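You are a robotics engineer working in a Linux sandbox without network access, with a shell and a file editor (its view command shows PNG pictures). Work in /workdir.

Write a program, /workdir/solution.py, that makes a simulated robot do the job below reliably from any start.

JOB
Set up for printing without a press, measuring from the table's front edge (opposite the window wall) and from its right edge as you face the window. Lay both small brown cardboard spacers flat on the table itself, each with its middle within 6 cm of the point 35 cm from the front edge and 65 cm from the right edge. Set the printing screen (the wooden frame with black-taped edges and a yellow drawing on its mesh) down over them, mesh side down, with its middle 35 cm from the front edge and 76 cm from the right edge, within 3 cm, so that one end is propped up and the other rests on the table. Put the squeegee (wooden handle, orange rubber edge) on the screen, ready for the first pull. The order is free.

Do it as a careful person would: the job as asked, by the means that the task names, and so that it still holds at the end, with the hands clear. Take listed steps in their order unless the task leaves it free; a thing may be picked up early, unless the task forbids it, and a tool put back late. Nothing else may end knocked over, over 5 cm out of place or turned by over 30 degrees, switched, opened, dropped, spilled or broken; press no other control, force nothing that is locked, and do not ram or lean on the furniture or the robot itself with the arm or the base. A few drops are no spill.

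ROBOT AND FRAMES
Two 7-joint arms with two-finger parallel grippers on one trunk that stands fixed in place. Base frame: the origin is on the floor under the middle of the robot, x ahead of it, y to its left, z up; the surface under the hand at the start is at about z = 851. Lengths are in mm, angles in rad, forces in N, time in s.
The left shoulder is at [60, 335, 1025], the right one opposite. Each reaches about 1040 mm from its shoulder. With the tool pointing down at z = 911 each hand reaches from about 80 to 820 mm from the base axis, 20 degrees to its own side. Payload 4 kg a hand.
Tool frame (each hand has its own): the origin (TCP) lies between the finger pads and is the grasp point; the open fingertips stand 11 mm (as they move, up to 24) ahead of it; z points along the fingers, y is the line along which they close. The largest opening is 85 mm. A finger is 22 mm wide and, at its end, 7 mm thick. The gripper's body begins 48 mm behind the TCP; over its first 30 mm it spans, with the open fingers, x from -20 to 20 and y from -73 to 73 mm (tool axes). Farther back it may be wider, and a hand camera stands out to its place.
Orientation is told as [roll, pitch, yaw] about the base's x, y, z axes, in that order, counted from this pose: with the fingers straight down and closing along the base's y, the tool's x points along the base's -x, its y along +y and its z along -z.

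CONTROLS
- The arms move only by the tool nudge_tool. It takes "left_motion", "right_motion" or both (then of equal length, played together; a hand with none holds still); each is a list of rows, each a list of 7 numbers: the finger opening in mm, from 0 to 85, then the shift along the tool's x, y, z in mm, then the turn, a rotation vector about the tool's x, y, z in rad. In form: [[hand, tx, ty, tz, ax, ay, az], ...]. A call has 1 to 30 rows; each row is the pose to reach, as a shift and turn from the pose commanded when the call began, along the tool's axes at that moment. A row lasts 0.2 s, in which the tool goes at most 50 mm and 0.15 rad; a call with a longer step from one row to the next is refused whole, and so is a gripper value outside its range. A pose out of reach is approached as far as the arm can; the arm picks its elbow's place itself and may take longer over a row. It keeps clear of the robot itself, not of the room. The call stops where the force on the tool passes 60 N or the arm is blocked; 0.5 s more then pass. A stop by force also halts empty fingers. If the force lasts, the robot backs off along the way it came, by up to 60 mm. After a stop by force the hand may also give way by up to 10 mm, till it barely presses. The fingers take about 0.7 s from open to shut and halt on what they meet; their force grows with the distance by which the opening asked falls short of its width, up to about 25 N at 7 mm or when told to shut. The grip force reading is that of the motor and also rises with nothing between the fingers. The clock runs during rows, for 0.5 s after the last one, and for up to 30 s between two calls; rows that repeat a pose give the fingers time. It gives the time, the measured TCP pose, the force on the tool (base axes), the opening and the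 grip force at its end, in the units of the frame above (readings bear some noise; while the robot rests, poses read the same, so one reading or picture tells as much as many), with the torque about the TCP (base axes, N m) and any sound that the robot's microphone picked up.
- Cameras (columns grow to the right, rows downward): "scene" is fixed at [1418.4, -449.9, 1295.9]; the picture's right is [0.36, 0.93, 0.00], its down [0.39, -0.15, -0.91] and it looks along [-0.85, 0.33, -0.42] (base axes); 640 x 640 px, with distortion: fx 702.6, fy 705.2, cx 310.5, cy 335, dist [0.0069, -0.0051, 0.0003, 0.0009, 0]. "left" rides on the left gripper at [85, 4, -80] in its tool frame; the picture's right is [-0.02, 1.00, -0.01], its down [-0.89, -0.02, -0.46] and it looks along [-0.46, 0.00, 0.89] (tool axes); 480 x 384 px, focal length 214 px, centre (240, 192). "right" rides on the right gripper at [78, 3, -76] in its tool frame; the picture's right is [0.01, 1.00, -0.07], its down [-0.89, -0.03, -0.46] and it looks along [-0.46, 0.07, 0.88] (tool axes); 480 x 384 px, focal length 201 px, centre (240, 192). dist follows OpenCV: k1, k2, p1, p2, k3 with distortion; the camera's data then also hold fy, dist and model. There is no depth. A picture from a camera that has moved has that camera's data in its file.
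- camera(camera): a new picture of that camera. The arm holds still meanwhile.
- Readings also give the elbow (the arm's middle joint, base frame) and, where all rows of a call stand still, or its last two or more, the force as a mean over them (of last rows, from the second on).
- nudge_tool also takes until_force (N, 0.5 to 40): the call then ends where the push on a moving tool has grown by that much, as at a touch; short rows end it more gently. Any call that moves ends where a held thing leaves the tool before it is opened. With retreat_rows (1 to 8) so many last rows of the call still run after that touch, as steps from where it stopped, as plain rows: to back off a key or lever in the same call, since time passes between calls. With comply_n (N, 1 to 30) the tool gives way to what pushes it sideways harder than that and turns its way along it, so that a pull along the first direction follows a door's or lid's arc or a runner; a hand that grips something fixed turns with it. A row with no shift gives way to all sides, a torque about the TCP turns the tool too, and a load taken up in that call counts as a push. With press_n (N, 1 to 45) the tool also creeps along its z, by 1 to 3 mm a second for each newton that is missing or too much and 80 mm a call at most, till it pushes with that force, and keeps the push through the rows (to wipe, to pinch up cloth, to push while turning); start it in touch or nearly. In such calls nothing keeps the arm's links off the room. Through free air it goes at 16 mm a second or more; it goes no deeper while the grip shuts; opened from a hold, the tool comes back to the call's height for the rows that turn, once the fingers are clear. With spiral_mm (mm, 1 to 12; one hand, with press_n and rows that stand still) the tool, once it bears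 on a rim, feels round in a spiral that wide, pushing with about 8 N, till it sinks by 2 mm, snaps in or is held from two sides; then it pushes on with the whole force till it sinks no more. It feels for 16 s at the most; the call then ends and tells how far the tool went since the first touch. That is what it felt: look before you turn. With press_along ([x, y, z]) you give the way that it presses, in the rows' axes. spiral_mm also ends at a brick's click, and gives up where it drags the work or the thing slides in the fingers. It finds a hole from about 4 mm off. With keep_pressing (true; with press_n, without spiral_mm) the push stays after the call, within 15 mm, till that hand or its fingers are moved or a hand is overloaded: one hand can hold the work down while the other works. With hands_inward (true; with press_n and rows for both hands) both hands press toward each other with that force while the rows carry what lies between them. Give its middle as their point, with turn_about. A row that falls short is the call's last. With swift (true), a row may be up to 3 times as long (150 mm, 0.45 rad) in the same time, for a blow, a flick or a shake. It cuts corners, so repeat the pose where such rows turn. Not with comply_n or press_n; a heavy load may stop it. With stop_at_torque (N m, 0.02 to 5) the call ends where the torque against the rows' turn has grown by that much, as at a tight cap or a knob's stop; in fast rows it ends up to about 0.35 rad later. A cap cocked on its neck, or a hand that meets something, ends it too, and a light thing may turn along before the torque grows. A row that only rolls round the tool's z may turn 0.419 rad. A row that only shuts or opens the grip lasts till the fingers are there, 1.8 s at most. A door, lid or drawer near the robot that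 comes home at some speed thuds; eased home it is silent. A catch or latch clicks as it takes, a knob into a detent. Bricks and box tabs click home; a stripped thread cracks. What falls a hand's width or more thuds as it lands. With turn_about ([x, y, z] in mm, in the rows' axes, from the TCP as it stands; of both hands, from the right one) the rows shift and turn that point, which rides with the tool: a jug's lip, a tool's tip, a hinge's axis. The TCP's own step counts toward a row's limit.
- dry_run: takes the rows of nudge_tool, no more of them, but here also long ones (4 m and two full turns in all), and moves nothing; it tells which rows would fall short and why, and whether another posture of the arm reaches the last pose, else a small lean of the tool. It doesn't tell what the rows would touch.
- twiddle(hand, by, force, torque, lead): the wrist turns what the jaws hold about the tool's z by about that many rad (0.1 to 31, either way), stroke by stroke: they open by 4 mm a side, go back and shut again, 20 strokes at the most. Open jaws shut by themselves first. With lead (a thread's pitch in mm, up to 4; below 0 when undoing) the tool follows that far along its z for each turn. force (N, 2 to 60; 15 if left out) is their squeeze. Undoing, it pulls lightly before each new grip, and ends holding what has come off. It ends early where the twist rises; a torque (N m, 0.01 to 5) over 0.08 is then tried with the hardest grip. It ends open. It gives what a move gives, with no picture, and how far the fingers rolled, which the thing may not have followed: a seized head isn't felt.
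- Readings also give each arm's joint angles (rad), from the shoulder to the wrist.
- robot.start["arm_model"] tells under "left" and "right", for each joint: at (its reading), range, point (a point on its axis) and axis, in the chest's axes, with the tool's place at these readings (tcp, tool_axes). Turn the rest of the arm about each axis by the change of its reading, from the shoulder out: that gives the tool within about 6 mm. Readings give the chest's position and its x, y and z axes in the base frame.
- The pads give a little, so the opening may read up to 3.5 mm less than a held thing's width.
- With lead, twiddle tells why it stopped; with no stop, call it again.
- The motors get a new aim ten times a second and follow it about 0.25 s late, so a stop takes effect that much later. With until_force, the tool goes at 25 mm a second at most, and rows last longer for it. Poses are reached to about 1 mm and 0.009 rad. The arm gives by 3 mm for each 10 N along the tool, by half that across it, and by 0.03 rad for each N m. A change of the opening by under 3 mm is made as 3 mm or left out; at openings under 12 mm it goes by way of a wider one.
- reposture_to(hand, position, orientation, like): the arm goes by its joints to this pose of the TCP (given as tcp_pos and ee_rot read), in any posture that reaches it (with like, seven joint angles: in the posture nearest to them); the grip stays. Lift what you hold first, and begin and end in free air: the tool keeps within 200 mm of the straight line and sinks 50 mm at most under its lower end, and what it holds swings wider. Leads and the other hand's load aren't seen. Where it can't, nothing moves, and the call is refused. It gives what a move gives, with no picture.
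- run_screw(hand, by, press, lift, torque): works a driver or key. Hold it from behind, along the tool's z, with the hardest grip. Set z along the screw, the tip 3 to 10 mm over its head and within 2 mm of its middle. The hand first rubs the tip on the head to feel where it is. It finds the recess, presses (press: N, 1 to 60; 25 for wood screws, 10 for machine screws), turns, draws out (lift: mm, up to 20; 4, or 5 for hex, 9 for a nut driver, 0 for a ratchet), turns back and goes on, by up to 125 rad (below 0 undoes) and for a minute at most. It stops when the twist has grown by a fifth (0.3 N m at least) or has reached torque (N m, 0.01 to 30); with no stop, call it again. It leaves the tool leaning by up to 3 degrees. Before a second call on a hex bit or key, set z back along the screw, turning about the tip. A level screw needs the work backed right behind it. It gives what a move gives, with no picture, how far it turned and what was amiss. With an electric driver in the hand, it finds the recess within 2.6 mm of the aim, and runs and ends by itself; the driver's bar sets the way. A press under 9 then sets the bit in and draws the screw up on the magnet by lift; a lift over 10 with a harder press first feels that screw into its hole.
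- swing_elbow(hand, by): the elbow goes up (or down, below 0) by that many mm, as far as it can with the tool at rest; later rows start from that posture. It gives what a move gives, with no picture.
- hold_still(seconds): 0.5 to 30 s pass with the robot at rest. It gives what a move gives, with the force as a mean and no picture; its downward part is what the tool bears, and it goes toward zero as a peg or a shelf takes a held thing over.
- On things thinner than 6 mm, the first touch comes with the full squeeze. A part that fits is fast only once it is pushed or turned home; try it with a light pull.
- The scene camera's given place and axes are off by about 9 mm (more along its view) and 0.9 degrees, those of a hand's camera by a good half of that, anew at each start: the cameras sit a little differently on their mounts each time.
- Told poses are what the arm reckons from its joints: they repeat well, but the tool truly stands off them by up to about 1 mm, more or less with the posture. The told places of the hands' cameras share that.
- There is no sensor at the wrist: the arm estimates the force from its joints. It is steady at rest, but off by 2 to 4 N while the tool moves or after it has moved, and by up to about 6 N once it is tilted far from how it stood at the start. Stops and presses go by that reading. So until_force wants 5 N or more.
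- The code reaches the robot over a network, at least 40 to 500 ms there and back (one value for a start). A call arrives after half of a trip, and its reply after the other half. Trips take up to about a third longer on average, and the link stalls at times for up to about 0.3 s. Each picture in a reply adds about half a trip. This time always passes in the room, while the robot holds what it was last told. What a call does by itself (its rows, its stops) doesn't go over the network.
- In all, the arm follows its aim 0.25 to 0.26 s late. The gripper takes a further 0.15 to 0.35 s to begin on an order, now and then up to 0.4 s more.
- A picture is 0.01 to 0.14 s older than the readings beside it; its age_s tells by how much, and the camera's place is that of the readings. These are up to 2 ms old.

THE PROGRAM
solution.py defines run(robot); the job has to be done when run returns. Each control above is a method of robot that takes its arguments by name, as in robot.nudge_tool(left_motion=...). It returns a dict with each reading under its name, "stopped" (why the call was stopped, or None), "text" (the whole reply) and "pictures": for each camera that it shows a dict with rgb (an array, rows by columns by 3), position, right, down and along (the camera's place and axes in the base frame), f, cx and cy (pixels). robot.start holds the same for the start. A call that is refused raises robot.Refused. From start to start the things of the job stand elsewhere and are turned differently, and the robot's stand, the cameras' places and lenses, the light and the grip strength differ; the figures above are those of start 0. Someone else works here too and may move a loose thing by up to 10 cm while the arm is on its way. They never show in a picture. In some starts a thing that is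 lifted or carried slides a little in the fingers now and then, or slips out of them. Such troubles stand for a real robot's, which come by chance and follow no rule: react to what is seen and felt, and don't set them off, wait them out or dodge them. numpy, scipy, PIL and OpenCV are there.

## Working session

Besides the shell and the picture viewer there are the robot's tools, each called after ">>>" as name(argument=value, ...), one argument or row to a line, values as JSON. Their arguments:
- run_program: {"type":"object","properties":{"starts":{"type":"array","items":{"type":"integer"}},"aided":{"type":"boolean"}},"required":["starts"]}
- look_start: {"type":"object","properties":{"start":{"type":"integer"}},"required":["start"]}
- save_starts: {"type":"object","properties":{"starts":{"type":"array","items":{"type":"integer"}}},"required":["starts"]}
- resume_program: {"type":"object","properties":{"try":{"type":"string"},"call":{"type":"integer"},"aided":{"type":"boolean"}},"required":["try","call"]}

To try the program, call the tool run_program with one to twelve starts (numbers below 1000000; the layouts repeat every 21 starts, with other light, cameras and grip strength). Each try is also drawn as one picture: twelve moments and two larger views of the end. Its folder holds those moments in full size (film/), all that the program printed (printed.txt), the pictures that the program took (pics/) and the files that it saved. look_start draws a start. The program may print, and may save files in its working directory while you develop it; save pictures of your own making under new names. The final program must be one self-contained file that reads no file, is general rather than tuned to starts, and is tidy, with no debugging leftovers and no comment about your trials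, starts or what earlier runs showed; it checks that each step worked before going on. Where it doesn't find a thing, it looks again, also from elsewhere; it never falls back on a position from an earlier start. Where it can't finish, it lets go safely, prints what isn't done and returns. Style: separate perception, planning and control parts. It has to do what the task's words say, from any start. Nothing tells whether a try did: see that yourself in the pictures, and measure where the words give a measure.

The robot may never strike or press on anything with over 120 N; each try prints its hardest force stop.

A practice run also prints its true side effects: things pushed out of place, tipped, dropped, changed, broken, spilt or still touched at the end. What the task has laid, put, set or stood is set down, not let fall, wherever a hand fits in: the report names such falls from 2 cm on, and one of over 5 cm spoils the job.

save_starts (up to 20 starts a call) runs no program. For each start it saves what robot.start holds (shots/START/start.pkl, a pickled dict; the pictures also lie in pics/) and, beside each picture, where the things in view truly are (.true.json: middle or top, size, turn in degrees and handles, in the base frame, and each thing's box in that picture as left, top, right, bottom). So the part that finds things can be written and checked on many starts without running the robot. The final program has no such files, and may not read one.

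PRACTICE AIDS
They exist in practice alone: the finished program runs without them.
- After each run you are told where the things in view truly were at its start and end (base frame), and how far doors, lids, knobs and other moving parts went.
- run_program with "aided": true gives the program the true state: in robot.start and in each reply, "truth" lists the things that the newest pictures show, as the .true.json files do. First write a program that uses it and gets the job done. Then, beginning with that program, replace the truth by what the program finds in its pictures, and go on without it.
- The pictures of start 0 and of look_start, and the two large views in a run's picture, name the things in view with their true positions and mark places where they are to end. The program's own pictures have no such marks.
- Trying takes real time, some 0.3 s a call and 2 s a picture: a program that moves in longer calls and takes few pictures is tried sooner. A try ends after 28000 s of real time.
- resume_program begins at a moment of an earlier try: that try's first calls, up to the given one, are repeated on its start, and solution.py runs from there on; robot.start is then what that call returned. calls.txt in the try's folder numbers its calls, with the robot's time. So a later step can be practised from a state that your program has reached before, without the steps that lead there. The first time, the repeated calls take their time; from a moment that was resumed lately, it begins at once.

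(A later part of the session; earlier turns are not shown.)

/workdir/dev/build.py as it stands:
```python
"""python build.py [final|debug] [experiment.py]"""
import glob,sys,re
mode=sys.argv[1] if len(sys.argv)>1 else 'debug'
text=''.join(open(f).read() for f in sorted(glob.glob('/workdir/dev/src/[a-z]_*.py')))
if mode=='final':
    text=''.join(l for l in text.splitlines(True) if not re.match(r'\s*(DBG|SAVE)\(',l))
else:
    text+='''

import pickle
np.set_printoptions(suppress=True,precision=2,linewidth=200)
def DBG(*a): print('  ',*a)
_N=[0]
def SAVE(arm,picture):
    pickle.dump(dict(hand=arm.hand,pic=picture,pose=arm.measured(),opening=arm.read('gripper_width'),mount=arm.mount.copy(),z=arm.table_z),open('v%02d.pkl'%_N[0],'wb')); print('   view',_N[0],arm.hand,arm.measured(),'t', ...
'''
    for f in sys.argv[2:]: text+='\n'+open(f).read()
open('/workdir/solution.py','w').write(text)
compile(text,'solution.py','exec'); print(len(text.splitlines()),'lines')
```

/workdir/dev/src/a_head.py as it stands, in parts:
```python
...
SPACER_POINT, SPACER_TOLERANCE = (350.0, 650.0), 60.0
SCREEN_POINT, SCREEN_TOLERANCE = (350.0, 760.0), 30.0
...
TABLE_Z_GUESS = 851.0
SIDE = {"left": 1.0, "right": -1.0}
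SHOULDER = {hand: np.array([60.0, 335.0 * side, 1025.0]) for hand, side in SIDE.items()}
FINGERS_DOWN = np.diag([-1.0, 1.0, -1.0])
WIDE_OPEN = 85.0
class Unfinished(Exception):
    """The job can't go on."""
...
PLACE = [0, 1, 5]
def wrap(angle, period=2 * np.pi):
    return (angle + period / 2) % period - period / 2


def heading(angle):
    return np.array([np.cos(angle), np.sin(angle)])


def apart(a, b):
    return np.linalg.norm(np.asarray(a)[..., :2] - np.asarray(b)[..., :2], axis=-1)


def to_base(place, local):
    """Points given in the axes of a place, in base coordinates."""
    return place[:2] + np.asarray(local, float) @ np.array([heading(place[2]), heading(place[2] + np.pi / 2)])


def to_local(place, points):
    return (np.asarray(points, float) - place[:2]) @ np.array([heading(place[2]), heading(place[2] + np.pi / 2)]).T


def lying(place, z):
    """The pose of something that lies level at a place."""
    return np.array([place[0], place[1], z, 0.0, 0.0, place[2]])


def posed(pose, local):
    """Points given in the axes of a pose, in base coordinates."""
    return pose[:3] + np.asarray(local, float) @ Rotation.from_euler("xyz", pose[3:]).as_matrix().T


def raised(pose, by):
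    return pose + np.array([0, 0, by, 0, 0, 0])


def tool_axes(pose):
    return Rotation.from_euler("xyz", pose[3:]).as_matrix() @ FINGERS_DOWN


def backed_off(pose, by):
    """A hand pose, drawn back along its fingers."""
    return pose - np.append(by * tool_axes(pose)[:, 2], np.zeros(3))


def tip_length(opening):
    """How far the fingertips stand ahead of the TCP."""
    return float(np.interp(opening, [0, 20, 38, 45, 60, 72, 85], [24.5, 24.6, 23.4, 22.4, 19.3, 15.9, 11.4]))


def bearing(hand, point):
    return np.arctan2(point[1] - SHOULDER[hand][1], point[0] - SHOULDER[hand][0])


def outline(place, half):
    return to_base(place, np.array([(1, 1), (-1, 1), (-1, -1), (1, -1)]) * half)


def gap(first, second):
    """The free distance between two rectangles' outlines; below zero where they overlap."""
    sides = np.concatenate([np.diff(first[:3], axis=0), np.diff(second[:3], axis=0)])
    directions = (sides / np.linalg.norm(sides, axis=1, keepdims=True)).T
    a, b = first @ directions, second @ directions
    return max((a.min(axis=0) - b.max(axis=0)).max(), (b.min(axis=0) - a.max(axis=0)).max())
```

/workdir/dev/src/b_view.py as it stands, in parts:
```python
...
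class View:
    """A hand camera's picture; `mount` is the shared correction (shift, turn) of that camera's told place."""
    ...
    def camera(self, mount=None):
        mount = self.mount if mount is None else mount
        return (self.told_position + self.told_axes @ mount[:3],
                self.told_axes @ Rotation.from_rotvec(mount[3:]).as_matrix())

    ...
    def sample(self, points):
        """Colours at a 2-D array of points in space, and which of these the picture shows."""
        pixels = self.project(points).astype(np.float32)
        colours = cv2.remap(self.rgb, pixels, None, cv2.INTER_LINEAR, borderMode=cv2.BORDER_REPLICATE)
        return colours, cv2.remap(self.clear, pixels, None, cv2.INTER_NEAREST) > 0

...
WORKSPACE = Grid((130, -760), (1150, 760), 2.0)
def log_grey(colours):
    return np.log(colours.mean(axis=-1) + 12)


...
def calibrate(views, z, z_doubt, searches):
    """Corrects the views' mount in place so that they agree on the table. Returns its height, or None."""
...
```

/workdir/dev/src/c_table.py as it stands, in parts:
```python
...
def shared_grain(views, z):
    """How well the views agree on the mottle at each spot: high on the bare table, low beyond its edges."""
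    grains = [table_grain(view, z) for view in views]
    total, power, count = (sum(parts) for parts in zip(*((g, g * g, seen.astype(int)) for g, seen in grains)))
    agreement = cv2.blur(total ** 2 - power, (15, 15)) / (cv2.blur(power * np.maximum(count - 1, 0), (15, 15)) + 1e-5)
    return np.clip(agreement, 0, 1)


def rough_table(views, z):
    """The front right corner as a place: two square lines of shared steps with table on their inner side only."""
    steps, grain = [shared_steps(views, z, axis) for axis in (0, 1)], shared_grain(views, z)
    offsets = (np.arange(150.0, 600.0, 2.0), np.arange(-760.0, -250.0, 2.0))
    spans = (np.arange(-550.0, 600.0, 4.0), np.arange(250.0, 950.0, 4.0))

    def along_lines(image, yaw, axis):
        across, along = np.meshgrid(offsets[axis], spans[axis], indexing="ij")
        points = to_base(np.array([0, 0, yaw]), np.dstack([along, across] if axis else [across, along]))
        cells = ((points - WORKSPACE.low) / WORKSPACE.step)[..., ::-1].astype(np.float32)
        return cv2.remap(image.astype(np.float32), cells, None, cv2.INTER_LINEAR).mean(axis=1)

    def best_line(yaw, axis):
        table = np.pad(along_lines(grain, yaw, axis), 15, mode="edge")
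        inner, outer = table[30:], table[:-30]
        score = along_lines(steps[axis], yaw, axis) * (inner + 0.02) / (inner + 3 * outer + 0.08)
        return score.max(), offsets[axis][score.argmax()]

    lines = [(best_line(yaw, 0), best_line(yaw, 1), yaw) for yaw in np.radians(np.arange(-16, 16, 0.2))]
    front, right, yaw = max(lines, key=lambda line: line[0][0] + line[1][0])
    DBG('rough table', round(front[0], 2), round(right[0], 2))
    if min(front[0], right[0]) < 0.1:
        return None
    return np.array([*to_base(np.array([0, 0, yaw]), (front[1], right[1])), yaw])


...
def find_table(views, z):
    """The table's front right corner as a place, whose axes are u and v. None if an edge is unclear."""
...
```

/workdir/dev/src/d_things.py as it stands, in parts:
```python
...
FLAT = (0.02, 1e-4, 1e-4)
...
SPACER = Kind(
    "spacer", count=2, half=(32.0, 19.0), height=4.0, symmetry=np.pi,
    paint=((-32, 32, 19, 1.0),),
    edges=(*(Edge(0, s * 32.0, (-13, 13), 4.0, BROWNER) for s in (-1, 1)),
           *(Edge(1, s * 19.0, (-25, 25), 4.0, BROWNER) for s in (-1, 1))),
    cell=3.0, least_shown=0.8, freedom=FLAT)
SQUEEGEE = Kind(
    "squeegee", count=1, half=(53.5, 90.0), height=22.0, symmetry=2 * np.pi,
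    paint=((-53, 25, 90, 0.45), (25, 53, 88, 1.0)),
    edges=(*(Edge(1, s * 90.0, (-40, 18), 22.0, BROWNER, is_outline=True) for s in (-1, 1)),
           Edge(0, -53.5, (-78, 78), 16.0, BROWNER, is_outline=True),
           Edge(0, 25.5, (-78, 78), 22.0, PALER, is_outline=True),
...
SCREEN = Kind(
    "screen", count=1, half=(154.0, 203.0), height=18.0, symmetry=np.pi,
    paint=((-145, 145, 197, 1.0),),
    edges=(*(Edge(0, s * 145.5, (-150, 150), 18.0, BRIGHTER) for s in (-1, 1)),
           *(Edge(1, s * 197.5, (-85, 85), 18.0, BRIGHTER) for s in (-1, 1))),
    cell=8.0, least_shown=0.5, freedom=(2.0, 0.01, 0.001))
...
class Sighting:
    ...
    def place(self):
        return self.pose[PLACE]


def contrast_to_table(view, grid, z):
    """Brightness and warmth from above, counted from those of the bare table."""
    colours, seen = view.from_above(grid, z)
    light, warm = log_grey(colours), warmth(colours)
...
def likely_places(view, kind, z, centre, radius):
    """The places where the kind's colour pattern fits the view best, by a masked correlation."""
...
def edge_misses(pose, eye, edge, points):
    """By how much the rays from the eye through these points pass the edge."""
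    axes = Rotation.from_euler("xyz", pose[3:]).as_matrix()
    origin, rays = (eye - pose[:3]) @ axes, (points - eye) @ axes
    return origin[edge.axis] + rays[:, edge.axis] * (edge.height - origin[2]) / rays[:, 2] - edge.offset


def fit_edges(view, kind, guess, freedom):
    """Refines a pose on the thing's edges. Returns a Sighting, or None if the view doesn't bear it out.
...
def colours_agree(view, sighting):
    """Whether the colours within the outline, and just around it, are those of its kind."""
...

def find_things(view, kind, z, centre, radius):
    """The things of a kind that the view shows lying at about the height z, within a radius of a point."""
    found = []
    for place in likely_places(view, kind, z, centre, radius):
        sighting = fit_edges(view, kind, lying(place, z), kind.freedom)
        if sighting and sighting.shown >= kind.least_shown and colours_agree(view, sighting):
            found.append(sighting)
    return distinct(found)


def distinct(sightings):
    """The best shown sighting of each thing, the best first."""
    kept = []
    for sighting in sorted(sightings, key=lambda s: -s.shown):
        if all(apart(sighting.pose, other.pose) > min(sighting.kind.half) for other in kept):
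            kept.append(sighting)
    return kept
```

>>> run_program(
  starts=[8],
  aided=true,
)

```text
start 8: the program ran to its end; ended at 260 s after 140 calls; force stops 0; side effects: none; picture: runs/009_start8/film.png
truly, at the start (base frame, mm): cardboard spacer middle [444.0, 34.0, 854.0], turned -1.0 degrees; work table middle [960.0, 258.0, 427.0], turned -88.0 degrees; cardboard spacer middle [462.0, 209.0, 854.0], turned 155.0 degrees; printing screen middle [836.0, -216.0, 861.0], turned -76.0 degrees; squeegee middle [370.0, -137.0, 863.0], turned -84.0 degrees; short tape strip middle [684.0, 516.0, 857.0], its own corners [[673.0, 571.0, 854.0], [671.0, 463.0, 868.0], [695.0, 462.0, 865.0], [697.0, 570.0, 854.0]], 100% lying open; long tape strip middle [624.0, 579.0, 860.0], its own corners [[590.0, 716.0, 863.0], [611.0, 442.0, 885.0], [658.0, 444.0, 876.0], [638.0, 719.0, 866.0]], 100% lying open; short tape strip middle [725.0, 517.0, 855.0], its own corners [[703.0, 569.0, 854.0], [724.0, 462.0, 863.0], [748.0, 466.0, 859.0], [727.0, 573.0, 854.0]], 100% lying open; release paper middle [671.0, 580.0, 861.0], its own corners [[575.0, 728.0, 865.0], [599.0, 427.0, 895.0], [766.0, 432.0, 864.0], [743.0, 734.0, 889.0]], 100% lying open
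truly, at the end (base frame, mm): cardboard spacer middle [444.0, 34.0, 854.0], turned -1.0 degrees; work table middle [960.0, 258.0, 427.0], turned -88.0 degrees; cardboard spacer middle [534.0, 277.0, 854.0], turned -156.0 degrees; printing screen middle [839.0, -217.0, 861.0], turned -76.0 degrees; squeegee middle [370.0, -137.0, 863.0], turned -84.0 degrees; pressure roller middle [1035.0, -137.0, 884.0], turned to 0.0 degrees (shut 0.0, open 360.0); long tape strip middle [624.0, 579.0, 860.0], its own corners [[590.0, 716.0, 863.0], [611.0, 442.0, 885.0], [658.0, 444.0, 876.0], [638.0, 719.0, 866.0]], 100% lying open; tape gun middle [1093.0, -168.0, 885.0], turned -67.0 degrees; release paper middle [671.0, 580.0, 861.0], its own corners [[575.0, 728.0, 865.0], [599.0, 427.0, 895.0], [766.0, 432.0, 864.0], [743.0, 734.0, 889.0]], 100% lying open; short tape strip middle [684.0, 516.0, 857.0], its own corners [[673.0, 571.0, 854.0], [671.0, 463.0, 868.0], [695.0, 462.0, 865.0], [697.0, 570.0, 854.0]], 100% lying open; short tape strip middle [675.0, 650.0, 856.0], its own corners [[655.0, 702.0, 863.0], [672.0, 594.0, 854.0], [695.0, 598.0, 854.0], [678.0, 705.0, 867.0]], 100% lying open; tape brake knob middle [1108.0, -104.0, 916.0], turned to 0.0 degrees (shut 0.0, open 180.0); tape reel middle [1109.0, -104.0, 886.0], turned to 0.0 degrees (shut 0.0, open 360.0)
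truly, parts that move: pressure roller turns from 0 (shut) to 360 (open) degrees: 0 at the start, 0 to 0 on the way, 0 at the end; tape brake knob turns from 0 (shut) to 180 (open) degrees: 0 at the start, 0 to 0 on the way, 0 at the end; tape reel turns from 0 (shut) to 360 (open) degrees: 0 at the start, 0 to 0 on the way, 0 at the end
0.86   0.     0.45   1.99] [ 0.27 -0.02  5.64 -0.   -0.   -0.  ] stopped in row 14 (left hand): the force on the tool changed by as much as was asked; the commanded pose now lies on the row's line, as far along as the tool got [-0.503, 0.588, -0.485, 1.862, -0.281, 0.623, 1.48]
   touch [ 0.27 -0.02 -0.36 -0.   -0.   -0.  ]
   width 38.0
   truth [532.0, 276.0, 866.0] -156.0 0 [864.0, 868.0] w 38.0 85.1
   truth [533.0, 277.0, 865.0] -156.0 0 [863.0, 868.0] w 38.0 85.1
  miss left [532.9  277.8  874.3   -0.     0.45   1.99] [ 0.2  0.5  3.4  0.  -0.   0. ] stopped in row 6 (left hand): the force on the tool changed by as much as was asked; the commanded pose now lies on the row's line, as far along as the tool got [-0.518, 0.592, -0.51, 1.855, -0.251, 0.627, 1.449]
===== screen 0
   truth [836.0, -216.0, 861.0] -76.0 0 [852.0, 870.0] w 46.0 85.1
   width 28.9
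   truth [836.0, -218.0, 880.0] -76.0 2 [865.0, 895.0] w 46.0 28.9
   truth [835.0, -218.0, 878.0] -76.0 3 [862.0, 895.0] w 46.0 28.9
    [0.7, -0.1, -4.2] [-0.23, 0.38, 0.02]
  miss right [ 700.16 -249.87  878.5     0.      0.     -1.33] [-0.66 -0.03  2.2   0.01  0.    0.  ] stopped in row 10 (right hand): the force on the tool changed by as much as was asked; the commanded pose now lies on the row's line, as far along as the tool got [0.023, 0.951, -0.26, 0.904, 0.216, 1.295, 1.583]
===== screen 0.2
   truth [837.0, -218.0, 861.0] -76.0 0 [852.0, 870.0] w 46.0 50.4
   width 28.9
   truth [836.0, -217.0, 878.0] -76.0 3 [862.0, 895.0] w 46.0 28.9
   truth [836.0, -218.0, 875.0] -76.0 4 [857.0, 894.0] w 46.0 29.3
    [1.2, -2.7, -6.2] [0.38, 0.33, 0.03]
  miss right [ 701.84 -254.61  880.2     0.      0.2    -1.33] [ 0.76 -0.29  2.6   0.01 -0.   -0.  ] stopped in row 10 (right hand): the force on the tool changed by as much as was asked; the commanded pose now lies on the row's line, as far along as the tool got [-0.098, 1.007, -0.351, 0.819, 0.099, 1.367, 1.695]
===== screen 0.35
   truth [837.0, -218.0, 861.0] -76.0 0 [852.0, 870.0] w 46.0 50.4
   width 28.9
   truth [837.0, -218.0, 881.0] -76.0 2 [865.0, 896.0] w 46.0 28.9
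   truth [836.0, -217.0, 879.0] -75.0 3 [862.0, 896.0] w 46.0 29.3
    [1.3, 0.0, -4.2] [-0.23, 0.48, -0.04]
===== screen 0.5
   truth [838.0, -217.0, 861.0] -76.0 0 [852.0, 870.0] w 46.0 50.4
   width 28.9
   truth [837.0, -216.0, 878.0] -75.0 3 [860.0, 896.0] w 46.0 28.9
   truth [837.0, -217.0, 878.0] -75.0 3 [859.0, 897.0] w 46.0 29.3
    [0.5, -1.2, -3.3] [-0.24, 0.27, -0.03]
```

```bash
cd /workdir && grep -v miss runs/009_start8/printed.txt | head -40
```

```text
   truth [960.0, 258.0, 427.0] -88.0 0 [2.0, 852.0] w 85.1 85.1
===== 0.1 0.5
   truth [462.0, 209.0, 854.0] 155.0 0 [852.0, 856.0] w 85.1 85.1
   touch [ 0.28  0.07 -0.39  0.    0.    0.  ]
   width 38.0
   truth [462.0, 210.0, 866.0] 155.0 0 [864.0, 868.0] w 38.0 85.1
   truth [462.0, 210.0, 865.0] 155.0 0 [863.0, 867.0] w 38.0 85.1
===== 0.2 0.5
   truth [463.0, 209.0, 854.0] 155.0 0 [852.0, 856.0] w 46.0 85.1
   touch [ 0.05  0.37 -0.14  0.    0.   -0.  ]
   width 38.0
   truth [462.0, 209.0, 866.0] 155.0 0 [864.0, 868.0] w 38.0 85.1
   truth [531.0, 277.0, 854.0] -156.0 0 [852.0, 856.0] w 36.5 85.1
===== 0.2 1
   truth [531.0, 277.0, 854.0] -156.0 0 [852.0, 856.0] w 46.4 85.1
   touch [ 0.33  0.3  -0.54 -0.    0.    0.  ]
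   width 38.0
   truth [531.0, 277.0, 865.0] -156.0 0 [863.0, 867.0] w 38.0 85.1
   truth [531.0, 277.0, 865.0] -156.0 0 [863.0, 868.0] w 38.0 85.1
===== 0.3 0.8
   truth [531.0, 277.0, 854.0] -156.0 0 [852.0, 856.0] w 46.0 85.1
   touch [ 0.2   0.22 -0.25 -0.   -0.    0.  ]
   width 38.0
   truth [531.0, 277.0, 866.0] -156.0 0 [864.0, 868.0] w 38.0 85.1
   truth [531.0, 278.0, 866.0] -156.0 0 [864.0, 868.0] w 38.0 85.1
===== -0.3 0.8
   truth [532.0, 277.0, 854.0] -156.0 0 [852.0, 856.0] w 46.0 85.1
   touch [ 0.6  -0.12 -0.45 -0.    0.    0.  ]
   width 38.0
   truth [532.0, 277.0, 865.0] -156.0 0 [863.0, 867.0] w 38.0 85.1
   truth [532.0, 277.0, 865.0] -156.0 0 [863.0, 868.0] w 38.0 85.1
===== 0.45 0.8
   truth [533.0, 277.0, 854.0] -156.0 0 [852.0, 856.0] w 46.0 85.1
   touch [ 0.27 -0.02 -0.36 -0.   -0.   -0.  ]
   width 38.0
   truth [532.0, 276.0, 866.0] -156.0 0 [864.0, 868.0] w 38.0 85.1
   truth [533.0, 277.0, 865.0] -156.0 0 [863.0, 868.0] w 38.0 85.1
===== screen 0
   truth [836.0, -216.0, 861.0] -76.0 0 [852.0, 870.0] w 46.0 85.1
   width 28.9
```

```bash
cd /workdir/dev
python - <<'E'
import re
p='src/a_head.py'; s=open(p).read()
old=s[s.index('def lying('):s.index('def tip_length')]
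new='''def lying(place, z):
    """The pose of something that lies level at a place."""
    return np.array([place[0], place[1], z, 0.0, 0.0, place[2]])


def turn_of(pose):
    return Rotation.from_euler("xyz", pose[..., 3:])


def posed(pose, local):
    """Points given in the axes of a pose, in base coordinates."""
    return pose[:3] + np.asarray(local, float) @ turn_of(pose).as_matrix().T


def riding(poses, local):
    """A pose given in the axes of something that goes through several poses, in base coordinates."""
    angles = (turn_of(poses) * turn_of(local)).as_euler("xyz")
    yaws = poses[:, 5] + local[5]
    angles[:, 2] = yaws + wrap(angles[:, 2] - yaws)
    return np.hstack([poses[:, :3] + turn_of(poses).apply(local[:3]), angles])


def is_near(pose, other, distance, angle, period=2 * np.pi):
    return apart(pose, other) < distance and abs(wrap(pose[5] - other[5], period)) < angle


def raised(pose, by):
    return pose + np.array([0, 0, by, 0, 0, 0])


def tool_axes(pose):
    return turn_of(pose).as_matrix() @ FINGERS_DOWN


def backed_off(pose, by):
    """A hand pose, drawn back along its fingers."""
    return np.concatenate([pose[..., :3] - by * tool_axes(pose)[..., 2], pose[..., 3:]], axis=-1)


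'''
s=s.replace(old,new)
s=s.replace('''    return np.arctan2(point[1] - SHOULDER[hand][1], point[0] - SHOULDER[hand][0])''','''    return np.arctan2(point[..., 1] - SHOULDER[hand][1], point[..., 0] - SHOULDER[hand][0])''')
open(p,'w').write(s)
p='src/d_things.py'; s=open(p).read()
s=s.replace('axes = Rotation.from_euler("xyz", pose[3:]).as_matrix()','axes = turn_of(pose).as_matrix()')
s=s.replace('''        return self.pose[PLACE]
''','''        return self.pose[PLACE]

    @property
    def outline(self):
        return outline(self.place, self.kind.half)
''')
old=s[s.index('def find_things('):s.index('def distinct(')]
new='''def borne_out(view, kind, guess):
    """The Sighting of a thing near a guessed pose, if both its edges and its colours are there."""
    sighting = fit_edges(view, kind, guess, kind.freedom)
    return sighting if sighting and sighting.shown >= kind.least_shown and colours_agree(view, sighting) else None


def find_things(view, kind, z):
    """The things of a kind that the view shows lying at about the height z."""
    eye = view.camera()[0]
    places = likely_places(view, kind, z, eye, np.clip(1.4 * (eye[2] - z), 230, 420))
    return distinct(filter(None, (borne_out(view, kind, lying(place, z)) for place in places)))


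'''
s=s.replace(old,new)
open(p,'w').write(s)
p='src/c_table.py'; s=open(p).read()
s=s.replace('''def rough_table(''','''def bare_room(views, z):
    """For each spot, how far the bare table stretches around it."""
    return WORKSPACE.step * ndimage.distance_transform_edt(cv2.blur(shared_grain(views, z), (9, 9)) > 0.25)


def rough_table(''')
s+='''

def bare_until(view, table, z, u_span, v_span):
    """The v up to which a strip of the table is seen to be free of anything with a sharp edge."""
    u, v = np.meshgrid(np.arange(*u_span, 2.0), np.arange(*v_span, 1.0))
    colours, seen = view.sample(np.dstack([to_base(table, np.dstack([u, v])), np.full(u.shape, z)]))
    sharp = np.abs(ndimage.gaussian_filter(log_grey(colours), 1.5, order=(1, 0))) > 0.07
    return min(v[(sharp | ~seen).sum(axis=1) >= 4, 0], default=v_span[1])
'''
open(p,'w').write(s)
E
cat > src/e_scene.py <<'E'


# ---------------------------------------------------------------- perception: the scene

class Scene:
    """What is known of the table and of the things on it."""

    ZONE = (700.0, 1000.0)

    def __init__(self, table, z):
        self.table, self.z = table, z
        self.things = []
        self.bare_until = np.inf

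    def every(self, kind):
        return [thing for thing in self.things if thing.kind is kind]

    def the(self, kind):
        return self.every(kind)[0]

    def besides(self, thing):
        return [other for other in self.things if other is not thing]

    def on_table(self, u, v, turn=0.0):
        """The pose of something that lies at these table coordinates."""
        return lying([*to_base(self.table, (u, v)), self.table[2] + turn], self.z)

    def coordinates(self, pose):
        return to_local(self.table, pose[:2])

    def sightings(self, view, kind):
        """What a view shows of a kind, without look-alikes that are part of a larger thing or lie far off."""
        larger = [thing.outline for thing in self.things if kind is SPACER and thing.kind is not SPACER]
        return [s for s in find_things(view, kind, self.z)
                if all(0 < c < limit for c, limit in zip(self.coordinates(s.pose), self.ZONE))
                and all(gap(s.outline, other) > -15 for other in larger)]

    def take_stock(self, views):
        """Lists the things that the views bear out best. Returns the names of those that are missing."""
        self.things = []
        for kind in (SCREEN, SQUEEGEE, SPACER):
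            seen = [s for view in views for s in self.sightings(view, kind)]
            ranked = sorted(distinct(seen), key=lambda s: -sum(o.shown for o in seen if apart(o.pose, s.pose) < 15))
            self.things += ranked[:kind.count]
        return [kind.name for kind in (SCREEN, SQUEEGEE, SPACER) if len(self.every(kind)) < kind.count]

    def update(self, thing, view):
        """Takes a thing's pose from a view, also if it has been moved. Tells whether the view shows it."""
        sighting = borne_out(view, thing.kind, thing.pose)
        if not sighting or not is_near(sighting.pose, thing.pose, 10, 0.2):
            twins = [other for other in self.besides(thing) if other.kind is thing.kind]
            seen = [s for s in self.sightings(view, thing.kind) if all(apart(s.pose, t.pose) > 20 for t in twins)]
            sighting = min(seen, key=lambda s: apart(s.pose, thing.pose), default=None)
        if sighting and all(gap(sighting.outline, other.outline) > 0 for other in self.besides(thing)):
            sighting = fit_edges(view, thing.kind, lying(sighting.place, self.z), FLAT)
        if sighting:
            DBG('update', thing.kind.name, 'uv', self.coordinates(sighting.pose), 'by', sighting.pose - thing.pose, 'z', round(sighting.pose[2] - self.z, 1), np.degrees(sighting.pose[3:]), 'shown', round(sighting.shown, 2))
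            thing.pose = sighting.pose
        return sighting is not None

    def confirm(self, thing, view):
        """Like update, for a view from close by, which shows too little of the screen to place it anew."""
        if thing.kind is not SCREEN:
            return self.update(thing, view)
        sighting = fit_edges(view, SCREEN, thing.pose, FLAT)
        DBG('confirm', sighting and (sighting.pose - thing.pose, sighting.shown))
        return sighting is not None and is_near(sighting.pose, thing.pose, 6, 0.03)
E
cat > src/f_plan.py <<'E'


# ---------------------------------------------------------------- planning: where the hands can go

WRIST_TO_TCP = 309.5
STRETCH = (300.0, 724.0)
TWIST = (0.1, 5.75)
CAMERA_IN_TOOL = np.array([80.0, 0.0, -78.0])
PARKED = {hand: np.array([380.0, 520.0 * side, 1130.0, 0.0, 0.0, 1.2 * side]) for hand, side in SIDE.items()}

# Overlapping views of the table and its edges, with z counted from the table.
SURVEY = {
    "left": [(400, 380, 230, 0, 0.35, 0.3), (600, 330, 200, 0, 0.25, 1.57), (620, 150, 290, 0, 0.2, 2.4),
             (430, 230, 220, 0, 0.0, 3.14), (450, 150, 140, 0, 0.1, 1.6), (350, 120, 220, 0, 0.2, 0.0)],
    "right": [(400, -420, 230, 0, 0.35, -0.4), (520, -470, 190, 0, 0.25, -1.57), (640, -300, 290, 0, 0.2, -2.4),
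              (430, -330, 220, 0, 0.0, -3.14), (420, -150, 140, 0, 0.1, -1.6), (350, -100, 220, 0, 0.2, 0.0)]}
SURVEY_SHIFTS = ((0, 0), (-45, -50), (-20, 50))
SEARCH_POINTS = ((130, 800), (400, 800), (400, 520), (130, 480), (130, 160), (430, 250))
VIEWING_HEIGHT = {SPACER: 200.0, SQUEEGEE: 240.0, SCREEN: 390.0}


def stretch(hand, pose):
    return np.linalg.norm(backed_off(pose, WRIST_TO_TCP)[..., :3] - SHOULDER[hand], axis=-1)


def twist(hand, pose):
    return SIDE[hand] * (pose[..., 5] - bearing(hand, pose))


def within_reach(hand, pose):
    length, angle = stretch(hand, pose), twist(hand, pose)
    return (STRETCH[0] < length) & (length < STRETCH[1]) & (TWIST[0] < angle) & (angle < TWIST[1])


def wound(hand, poses):
    """The same poses, with whole turns added so that the first lies on the wrist's travel."""
    turns = twist(hand, np.atleast_2d(poses)[0]) // (2 * np.pi)
    return poses - np.array([0, 0, 0, 0, 0, SIDE[hand] * 2 * np.pi * turns])


def effort(start, end):
    return apart(start, end) / 10 + 15 * abs(end[5] - start[5])


def viewpoints(target, kind, hand_poses):
    """Pairs of hand and pose whose camera looks down on a thing at the target pose, the best first."""
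    options = []
    for hand, quarter, aside in itertools.product(SIDE, range(4), (0.1, 0.3)):
        yaw, height = target[5] + quarter * np.pi / 2, VIEWING_HEIGHT[kind]
        ideal = np.array([*(target[:2] + aside * height * heading(yaw)), target[2] + height, 0.0, 0.3, yaw])
        ideal[:3] -= tool_axes(ideal) @ CAMERA_IN_TOOL
        pose = ideal.copy()
        while stretch(hand, pose) > STRETCH[1] - 10:
            pose[:2] -= 5 * heading(bearing(hand, pose))
        pose = wound(hand, pose)
        if within_reach(hand, pose):
            cramped = kind is not SPACER and quarter % 2
            cost = effort(hand_poses[hand], pose) + 2 * apart(pose, ideal) + 150 * aside + 100 * cramped
            options.append((cost, hand, pose))
    return [option[1:] for option in sorted(options, key=lambda option: option[0])]


def touch_pose(hand, room, z):
    """Where a hand's open fingertips meet the table with the most bare room around them."""
    distance = apart(WORKSPACE.points, SHOULDER[hand])
    room = room * ((distance > 330) & (distance < 640) & (SIDE[hand] * WORKSPACE.points[..., 1] > -180))
    point = WORKSPACE.point(np.unravel_index(room.argmax(), room.shape))
    DBG('touch spot', hand, point, room.max())
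    return lying([*point, bearing(hand, point) + SIDE[hand]], z + tip_length(WIDE_OPEN))


# ---------------------------------------------------------------- planning: moving one thing

HOVER = 40.0
FINGER_HALF_WIDTH = 11.0
BAR_WIDTH = 29.0
MESH_HEIGHT = 2.0


@dataclass(frozen=True)
class Grip:
    """How a kind of thing is held. Spots, yaw and roll place the hand in the thing's axes."""
    opening: float
    width: float
    squeeze: float
    spots: tuple
    yaw: float
    roll: float
    leans: tuple
    tip_height: float
    clearance: float


GRIPS = {
    SPACER: Grip(opening=46.0, width=38.0, squeeze=36.0, spots=((0, 0), (14, 0), (-14, 0)), yaw=0.0, roll=0.0,
                 leans=(0.0, 0.15, -0.15, 0.3, -0.3, 0.45, -0.45), tip_height=0.0, clearance=9.0),
    SQUEEGEE: Grip(opening=85.0, width=79.5, squeeze=60.0, spots=((-13.5, 0), (-13.5, 20), (-13.5, -20)),
                   yaw=-np.pi / 2, roll=0.07, leans=(0.0,), tip_height=12.2, clearance=14.0),
    SCREEN: Grip(opening=50.0, width=BAR_WIDTH, squeeze=0.0, spots=((-140, 0), (140, 0)), yaw=np.pi / 2, roll=0.0,
                 leans=(0.0, 0.35, -0.35, 0.5, -0.5), tip_height=3.3, clearance=22.0)}


@dataclass
class Transfer:
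    """One hand's way with a thing: from the grasp along the raised path to the release."""
    thing: Sighting
    goal: np.ndarray
    hand: str
    grasp: np.ndarray
    path: np.ndarray
    release: np.ndarray
    outcome: np.ndarray


def obstacles(things):
    """The outlines of what stands up from the table, each with the height of its top."""
    found = []
    for thing in things:
        (x, y), half = thing.kind.half, BAR_WIDTH / 2
        parts = [((0, 0), (x, y))]
        if thing.kind is SCREEN:
            parts = [bar for s in (-1, 1) for bar in (((s * (x - half), 0), (half, y)), ((0, s * (y - half)), (x, half)))]
        for middle, size in parts:
            corners = posed(thing.pose, [(*c, thing.kind.height) for c in outline(np.array([*middle, 0]), size)])
            found.append((corners[:, :2], corners[:, 2].max()))
    return found


def fingers_fit(pose, opening, in_the_way):
    """Whether both open fingers get to a pose without meeting one of the obstacles."""
    for side, (other, top) in itertools.product((-1, 1), in_the_way):
        tip = pose[:3] + tool_axes(pose) @ (0, side * opening / 2, tip_length(opening))
        half = 4 + 0.25 * (top - tip[2])
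        middle = tip[:2] + side * half * heading(pose[5] + np.pi / 2)
        size = (FINGER_HALF_WIDTH + abs(pose[4]) * max(top - tip[2], 0), half)
        if tip[2] < top + 3 and gap(outline(np.append(middle, pose[5]), size), other) < 2:
            return False
    return True


def grasps(thing, in_the_way):
    """Hand poses in the thing's axes for which the fingers have room, each with a cost."""
    grip = GRIPS[thing.kind]
    for spot, way, lean in itertools.product(grip.spots, (1, -1), grip.leans):
        yaw = grip.yaw + (0 if way > 0 else np.pi)
        tips = np.append(spot - 7 * np.sign(lean) * heading(yaw), grip.tip_height + FINGER_HALF_WIDTH * abs(np.sin(lean)))
        local = backed_off(np.array([*tips, way * grip.roll, lean, yaw]), tip_length(grip.width))
        if fingers_fit(riding(thing.pose[None], local)[0], grip.opening, in_the_way):
            yield local, 500 * abs(lean) + 8 * abs(np.dot(spot, heading(yaw)))


def routes(scene, thing, goal):
    """Rows of level poses from a thing to its goal, straight or along the table's axes.

    The screen is always drawn into line with its goal first, and turns no more than it has to.
    """
    start, period = lying(thing.place, scene.z), thing.kind.symmetry
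    (u0, v0), (u1, v1) = scene.coordinates(start), scene.coordinates(goal)
    bends, extra_turns = [(u1, v0), (u0, v1), ((u0 + u1) / 2, (v0 + v1) / 2)], (0, -period, period)
    if thing.kind is SCREEN:
        bends, extra_turns = bends[:1], extra_turns[:1]
    for bend, extra in itertools.product(bends, extra_turns):
        end = lying([*goal[:2], start[5] + wrap(goal[5] - start[5], period) + extra], scene.z)
        middle = scene.on_table(*bend)
        first, second = apart(start, middle) + 1, apart(middle, end) + 1
        middle[5] = end[5] if thing.kind is SCREEN else (start[5] * second + end[5] * first) / (first + second)
        legs = [np.linspace(a, b, int(max(apart(a, b) / 28, abs(b[5] - a[5]) / 0.12)) + 2)
                for a, b in ((start, middle), (middle, end))]
        yield np.concatenate([legs[0], legs[1][1:]])


def ground_along(scene, thing, route, in_the_way):
    """For each pose of a route, the top of the highest thing that the load or the fingers pass over."""
    size = np.add(thing.kind.half, 12)
    return np.array([max((top for other, top in in_the_way if gap(outline(pose[PLACE], size), other) < 0), default=scene.z)
                     for pose in route])


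def plan_transfer(scene, thing, goal, hand_poses, failed_grasps):
    """The Transfer that takes a thing to its goal, or else as far toward it as one hand reaches. None if none does."""
    in_the_way = obstacles(scene.besides(thing))
    usable_grasps = list(grasps(thing, in_the_way))
    highest_stop = scene.z + (SPACER.height + 1 if thing.kind is SCREEN else 1)
    options = []
    for route in routes(scene, thing, goal):
        ground = ground_along(scene, thing, route, in_the_way)
        lift = max(ground.max(), thing.pose[2], goal[2]) + GRIPS[thing.kind].clearance - scene.z
        travelled = np.append(0, np.cumsum([effort(a, b) for a, b in zip(route, route[1:])]))
        for hand, (local, awkwardness) in itertools.product(SIDE, usable_grasps):
            poses = wound(hand, riding(np.vstack([thing.pose, raised(route, lift)]), local))
            grasp, path = poses[0], poses[1:]
            reached = np.logical_and.accumulate(within_reach(hand, np.vstack([backed_off(grasp, HOVER), poses])))[2:]
            stops = np.flatnonzero(reached & (reached[-1] | (ground < highest_stop) & (travelled > 3)))
            if len(stops):
                last = stops[-1]
                rest = goal[2] - scene.z if reached[-1] else 0.0
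                cost = (awkwardness + effort(hand_poses[hand], grasp) + travelled[-1] + 10 * lift
                        + 1000 * (not reached[-1]) + 20 * (travelled[-1] - travelled[last])
                        + 150 * sum(is_near(grasp, failed, 10, 0.3) for failed in failed_grasps))
                options.append((cost, Transfer(thing, goal, hand, grasp, path[:last + 1],
                                               raised(path[last], rest - lift), raised(route[last], rest))))
    return min(options, key=lambda option: option[0])[1] if options else None


# ---------------------------------------------------------------- planning: the job

SPACER_PITCH = 78.0
SCREEN_GIVE = 0.6 * SCREEN_TOLERANCE
SQUEEGEE_START = 70.0


def spacer_goals(scene):
    """The spacers lie in a row across the screen's end; the farther place comes first."""
    return [scene.on_table(SPACER_POINT[0] + side * SPACER_PITCH / 2, SPACER_POINT[1]) for side in (1, -1)]


def screen_goal(scene):
    """The screen uses part of its tolerance to keep off whatever lies beyond its low end."""
    u, v = SCREEN_POINT
    v = np.clip(scene.bare_until - SCREEN.half[1] - 4, v - SCREEN_GIVE, v)
    return raised(scene.on_table(u, v), 0.7 * SPACER.height)


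def squeegee_goal(scene):
    """Across the mesh at the screen's low end, with the rubber edge toward the drawing."""
    u, v = scene.coordinates(scene.the(SCREEN).pose)
    return raised(scene.on_table(u, v + SQUEEGEE_START, -np.pi / 2), 0.5 * SPACER.height + MESH_HEIGHT)


def lies_at(thing, goal):
    distance, angle = {SPACER: (6.0, 0.2), SCREEN: (6.0, 0.04), SQUEEGEE: (20.0, 0.15)}[thing.kind]
    return is_near(thing.pose, goal, distance, angle, thing.kind.symmetry)


def stray_spacers(scene):
    return [s for s in scene.every(SPACER) if not any(lies_at(s, goal) for goal in spacer_goals(scene))]


def is_propped(scene):
    """Whether the screen's end on the spacers' side stands higher than its other end."""
    ends = posed(scene.the(SCREEN).pose, [(0, side * SCREEN.half[1], 0) for side in (-1, 1)])
    high, low = sorted(ends, key=lambda end: scene.coordinates(end)[1])
    return high[2] - low[2] > 0.6 * SPACER.height


def is_free(scene, thing, pose, margin):
    return all(gap(outline(pose[PLACE], thing.kind.half), other.outline) > margin for other in scene.besides(thing))


def squeegee_aside(scene):
    """Moves that put the squeegee along the front edge, out of the screen's way."""
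    squeegee = scene.the(SQUEEGEE)
    turn = np.pi * round((squeegee.pose[5] - scene.table[2]) / np.pi)
    goals = [scene.on_table(80, v, turn) for v in (480, 400, 560, 320, 640, 240, 720, 160, 800)]
    return [(squeegee, goal) for goal in goals if is_free(scene, squeegee, goal, 30)]


def screen_to(scene, goal):
    """The move of the screen to a goal or, while the squeegee is in its way, those that clear it."""
    screen, squeegee = scene.the(SCREEN), scene.the(SQUEEGEE)
    room = min(gap(outline(pose[PLACE], SCREEN.half), squeegee.outline) for pose in next(routes(scene, screen, goal)))
    return [(screen, goal)] if room > 40 else squeegee_aside(scene)


def screen_aside(scene):
    """Moves that take the screen off the spacers' places."""
    goals = [scene.on_table(u, v) for v in (330, 280, 230) for u in (SCREEN_POINT[0], SCREEN_POINT[0] + 60)]
    return [move for goal in goals for move in screen_to(scene, goal)
            if all(gap(outline(goal[PLACE], SCREEN.half), spacer.outline) > 25 for spacer in scene.every(SPACER))]


def not_done(scene):
    """The parts of the job that the scene doesn't show as done."""
    checks = {SPACER: not stray_spacers(scene),
              SCREEN: lies_at(scene.the(SCREEN), screen_goal(scene)) and is_propped(scene),
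              SQUEEGEE: lies_at(scene.the(SQUEEGEE), squeegee_goal(scene))}
    return [kind for kind, done in checks.items() if not done]


def useful_moves(scene):
    """Pairs of thing and goal that would bring the job on, the best first."""
    screen, due = scene.the(SCREEN), not_done(scene)[0]
    if due is SQUEEGEE:
        return [(scene.the(SQUEEGEE), squeegee_goal(scene))] + squeegee_aside(scene)
    if due is SCREEN:
        return screen_aside(scene) if lies_at(screen, screen_goal(scene)) else screen_to(scene, screen_goal(scene))
    if any(gap(outline(goal[PLACE], SPACER.half), screen.outline) < 20 for goal in spacer_goals(scene)):
        return screen_aside(scene)
    moves = [(spacer, goal) for goal in spacer_goals(scene)
             for spacer in sorted(stray_spacers(scene), key=lambda s: apart(s.pose, goal)) if is_free(scene, spacer, goal, 4)]
    return moves + squeegee_aside(scene) + screen_aside(scene)


def next_transfer(scene, hand_poses, failed_grasps):
    for thing, goal in useful_moves(scene):
        transfer = None if lies_at(thing, goal) else plan_transfer(scene, thing, goal, hand_poses, failed_grasps)
        if transfer:
            return transfer
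    raise Unfinished("no hand can take what has to be moved next")
E
rm src/f_arm.py
cat > src/g_arm.py <<'E'


# ---------------------------------------------------------------- control: one arm

class Arm:
    """An arm with its fingers and its camera, moved by poses in the base frame."""

    FAST, STEADY, SLOW, CREEP = 45.0, 32.0, 7.0, 2.5  # mm a row
    ROW_RAD = 0.135
    CALL_ROWS = 22
    TOUCH_N = 6.0

    def __init__(self, robot, hand):
        self.robot, self.hand = robot, hand
        self.reading = robot.start
        self.opening = WIDE_OPEN
        self.grip = None
        self.mount = np.zeros(6)
        self.pose = self.measured()

    def read(self, name):
        return self.reading[f"{self.hand}_{name}"]

    def measured(self):
        pose = np.array([*self.read("tcp_pos"), *self.read("ee_rot")], float)
        by_wrist = bearing(self.hand, pose) + SIDE[self.hand] * (np.pi - self.read("joint angles")[6])
        pose[5] = by_wrist + wrap(pose[5] - by_wrist)
        return pose

    def look(self):
        picture = self.robot.camera(camera=self.hand)["pictures"][self.hand]
        SAVE(self, picture)
        return View(picture, self.measured(), self.read("gripper_width"), self.mount)

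    def play(self, poses, **options):
        """Runs through poses in one call, a row each. Tells whether the hand got to the last."""
        axes = tool_axes(self.pose)
        rows = [[self.opening, *(axes.T @ (pose[:3] - self.pose[:3])),
                 *Rotation.from_matrix(axes.T @ tool_axes(pose)).as_rotvec()] for pose in poses]
        self.reading = self.robot.nudge_tool(**{f"{self.hand}_motion": np.array(rows).tolist()}, **options)
        miss = self.measured() - poses[-1]
        arrived = not self.reading["stopped"] and np.linalg.norm(miss[:3]) < 4 and np.abs(miss[3:]).max() < 0.06
        # Rows count from the commanded pose, which the readings only tell roughly.
        self.pose = poses[-1] + (0.3 if arrived else 1.0) * miss
        DBG('miss', self.hand, poses[-1], miss, (self.reading['stopped'] or '')[:70], self.read('force')) if not arrived else None
        return arrived

    def move(self, *waypoints, pace=FAST, **options):
        poses = [self.pose]
        for waypoint in waypoints:
            way = waypoint - poses[-1]
            count = int(max(np.linalg.norm(way[:3]) / pace, np.abs(way[3:]).sum() / self.ROW_RAD)) + 1
            poses += list(np.linspace(poses[-1], waypoint, count + 1)[1:])
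        poses = poses[1:] + poses[-1:]
        return all(self.play(poses[k:k + self.CALL_ROWS], **options) for k in range(0, len(poses), self.CALL_ROWS))

    def travel(self, target, safe_z):
        """Goes to a pose by way of a safe height."""
        if apart(self.pose, target) < 20 and abs(self.pose[5] - target[5]) < 0.3:
            return self.move(target)
        over = [raised(pose, safe_z - pose[2]) for pose in (self.pose, target) if pose[2] < safe_z]
        return self.move(*over, target)

    def feel(self, target):
        """Creeps toward a pose and eases off at the first touch. Returns the height of that touch, or None."""
        self.move(target, pace=self.CREEP, until_force=self.TOUCH_N)
        if not self.reading["stopped"]:
            return None
        height = self.pose[2]
        self.move(raised(self.pose, 0.8))
        return height

    def set_fingers(self, opening):
        self.opening = opening
        self.play([self.pose] * 2)
        return self.read("gripper_width")

    def is_holding(self):
        return self.grip is not None and self.set_fingers(self.grip.squeeze) > self.grip.squeeze + 1.2

    def take(self, grasp, grip):
        """Goes down to a grasp and closes on the thing. Tells whether it sits in the fingers as planned."""
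        self.feel(backed_off(grasp, 0.0 if grip.tip_height else -6.0))
        DBG('take depth', self.pose - grasp)
        if self.pose[2] > grasp[2] + 2.8:
            return False
        self.grip = grip
        width = self.set_fingers(grip.squeeze)
        DBG('width', width, self.read('finger_force'), self.read('force'))
        return width > grip.squeeze + 1.2 and abs(width - grip.width) < 3.5

    def set_down(self, release):
        """Lowers what the hand holds till it rests, then lets go and draws back."""
        if self.is_holding():
            self.feel(raised(release, -3.0))
            DBG('set down', self.pose - release)
        if self.grip:
            self.set_fingers(self.grip.opening)
            self.grip = None
        self.move(backed_off(self.pose, HOVER), pace=2 * self.SLOW)

    def carry_out(self, transfer):
        """Takes, carries and sets down a thing. Returns where the thing should now be, or None if it wasn't taken."""
        taken = self.take(transfer.grasp, GRIPS[transfer.thing.kind])
        arrived = taken and self.move(transfer.path[0], pace=self.SLOW) and self.move(*transfer.path[1:], pace=self.STEADY)
        short = np.zeros(6) if arrived else (self.pose - transfer.release) * (1, 1, 0, 0, 0, 1)
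        self.set_down(transfer.release + short)
        return transfer.outcome + short if taken else None
E
cat > src/h_job.py <<'E'


# ---------------------------------------------------------------- control: the job

class Job:
    """Looks, plans and acts in turns until the scene shows the job as done."""

    MOST_STEPS = 40
    SAFE_HEIGHT = 105.0
    PARTS = {SPACER: "laying the spacers", SCREEN: "propping the screen on them", SQUEEGEE: "putting the squeegee on it"}

    def __init__(self, robot):
        self.arms = {hand: Arm(robot, hand) for hand in SIDE}
        self.table_z = TABLE_Z_GUESS
        self.scene = None
        self.failed_grasps = []
        self.undone = list(self.PARTS)

    @property
    def hand_poses(self):
        return {hand: arm.pose for hand, arm in self.arms.items()}

    def park(self, hand):
        if apart(self.arms[hand].pose, PARKED[hand]) > 10:
            self.arms[hand].travel(PARKED[hand], self.table_z + self.SAFE_HEIGHT)

    def go(self, hand, pose, opening=WIDE_OPEN):
        """Brings one hand to a pose, with the other out of its way. Tells whether it got there."""
        self.park("left" if hand == "right" else "right")
        self.arms[hand].opening = opening
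        return self.arms[hand].travel(pose, self.table_z + self.SAFE_HEIGHT)

    def look_from(self, hand, pose):
        self.go(hand, pose)
        return self.arms[hand].look()

    def looks_at(self, target, kind, count):
        for hand, pose in viewpoints(target, kind, self.hand_poses)[:count]:
            yield self.look_from(hand, pose)

    def looks_around(self):
        for kind, (u, v) in itertools.product((SCREEN, SQUEEGEE), SEARCH_POINTS):
            yield from self.looks_at(self.scene.on_table(u, v), kind, 1)

    def touch_table(self, views, z):
        """The table's height as both hands feel it at bare spots, or None if they don't agree."""
        room, heights = bare_room(views, z), []
        for hand in ("right", "left"):
            pose = touch_pose(hand, room, z)
            self.go(hand, raised(pose, HOVER))
            heights.append(self.arms[hand].feel(raised(pose, -10.0)))
            self.arms[hand].move(raised(pose, HOVER))
        DBG('touch', z, [h and h - tip_length(WIDE_OPEN) for h in heights])
        return None if None in heights or np.ptp(heights) > 3.0 else np.mean(heights) - tip_length(WIDE_OPEN)

    def measure_table(self, views):
        """Corrects the cameras and finds the table's height and edges. Returns an empty Scene, or None."""
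        heights = [calibrate(views[hand], TABLE_Z_GUESS, 7.0, (14, 4)) for hand in SIDE]
        both = views["left"] + views["right"]
        z = None if None in heights else self.touch_table(both, np.mean(heights))
        if z is None or None in [calibrate(views[hand], z, 0.1, (3,)) for hand in SIDE]:
            return None
        self.table_z = z
        table = find_table(both, z)
        DBG('table', table, z)
        return None if table is None else Scene(table, z)

    def survey(self):
        """Finds the table and the things on it."""
        views = {hand: [arm.look()] for hand, arm in self.arms.items()}
        for shift in SURVEY_SHIFTS:
            for hand, poses in SURVEY.items():
                views[hand] += [self.look_from(hand, pose + lying([*shift, 0], TABLE_Z_GUESS)) for pose in poses]
            self.scene = self.measure_table(views)
            if self.scene:
                break
        else:
            raise Unfinished("the table's height and edges can't be made out")
        seen, further = views["left"] + views["right"], self.looks_around()
        while missing := self.scene.take_stock(seen):
            more = list(itertools.islice(further, 3))
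            if not more:
                raise Unfinished(f"a {missing[0]} can't be found")
            seen += more
        DBG('stock', [(t.kind.name, t.pose, round(t.shown, 2)) for t in self.scene.things])

    def check_room_for_screen(self):
        """Sees how far the table is bare toward the screen's low end."""
        (u, v), (half_u, half_v) = SCREEN_POINT, SCREEN.half
        strip = (u - half_u, u + half_u), (v + half_v - SCREEN_TOLERANCE - 10, v + half_v + 10)
        for view in self.looks_at(self.scene.on_table(u, v + half_v), SCREEN, 1):
            self.scene.bare_until = bare_until(view, self.scene.table, self.scene.z, *strip)
        DBG('bare until', self.scene.bare_until)

    def find_again(self, thing):
        views = itertools.chain(self.looks_at(thing.pose, thing.kind, 3), self.looks_around())
        if not any(self.scene.update(thing, view) for view in views):
            raise Unfinished(f"the {thing.kind.name} can't be found again")

    def check_spacers(self):
        """Looks at those spacers that the screen doesn't hide."""
        for spacer in self.scene.every(SPACER):
            if gap(spacer.outline, self.scene.the(SCREEN).outline) > 20:
                self.find_again(spacer)

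    def attempt(self, planned):
        """Hovers over a thing and, if a last look shows it where it was expected, moves it and sees how it lies."""
        thing, arm = planned.thing, self.arms[planned.hand]
        DBG('PLAN', thing.kind.name, planned.hand, 'grasp', planned.grasp, 'release', planned.release, 'lift', round(planned.path[0][2] - planned.grasp[2], 1), 'to', self.scene.coordinates(planned.outcome))
        if not self.go(planned.hand, backed_off(planned.grasp, HOVER), GRIPS[thing.kind].opening):
            self.failed_grasps.append(planned.grasp)
            return
        if self.scene.confirm(thing, arm.look()):
            transfer = plan_transfer(self.scene, thing, planned.goal, self.hand_poses, self.failed_grasps)
            if not transfer or transfer.hand != arm.hand or not np.allclose(transfer.grasp / NEARLY, planned.grasp / NEARLY, 0, 1):
                return
            outcome = arm.carry_out(transfer)
            if outcome is None:
                self.failed_grasps.append(transfer.grasp)
            else:
                thing.pose = outcome
        self.find_again(thing)

    def work(self):
        self.survey()
        self.check_room_for_screen()
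        scene, previous = self.scene, None
        for _ in range(self.MOST_STEPS):
            due = self.undone[0]
            if due is SCREEN and previous is not SCREEN:
                self.check_spacers()
                self.find_again(scene.the(SCREEN))
            previous = due
            self.attempt(next_transfer(scene, self.hand_poses, self.failed_grasps))
            if not not_done(scene):
                self.find_again(scene.the(SCREEN))
            self.undone = not_done(scene)
            if not self.undone:
                return
        raise Unfinished("the things don't end up where they are put")

    def stand_clear(self):
        """Sets down whatever is held and takes both hands away."""
        for hand, arm in self.arms.items():
            if arm.grip:
                arm.set_down(raised(arm.pose, self.table_z - arm.pose[2]))
            self.park(hand)


NEARLY = np.array([4.0, 4.0, 4.0, 0.06, 0.06, 0.06])


def run(robot):
    job = Job(robot)
    try:
        job.work()
        print("Done: the screen is propped on both spacers, with the squeegee on it.")
    except (Unfinished, robot.Refused) as trouble:
        print(f"Stopped: {trouble}. Not done: {', '.join(Job.PARTS[kind] for kind in job.undone)}.")
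    finally:
        job.stand_clear()
E
sed -i 's/,z=arm.table_z//' build.py; python build.py debug; python -V
```

```text
1209 lines
Python 3.13.15
```

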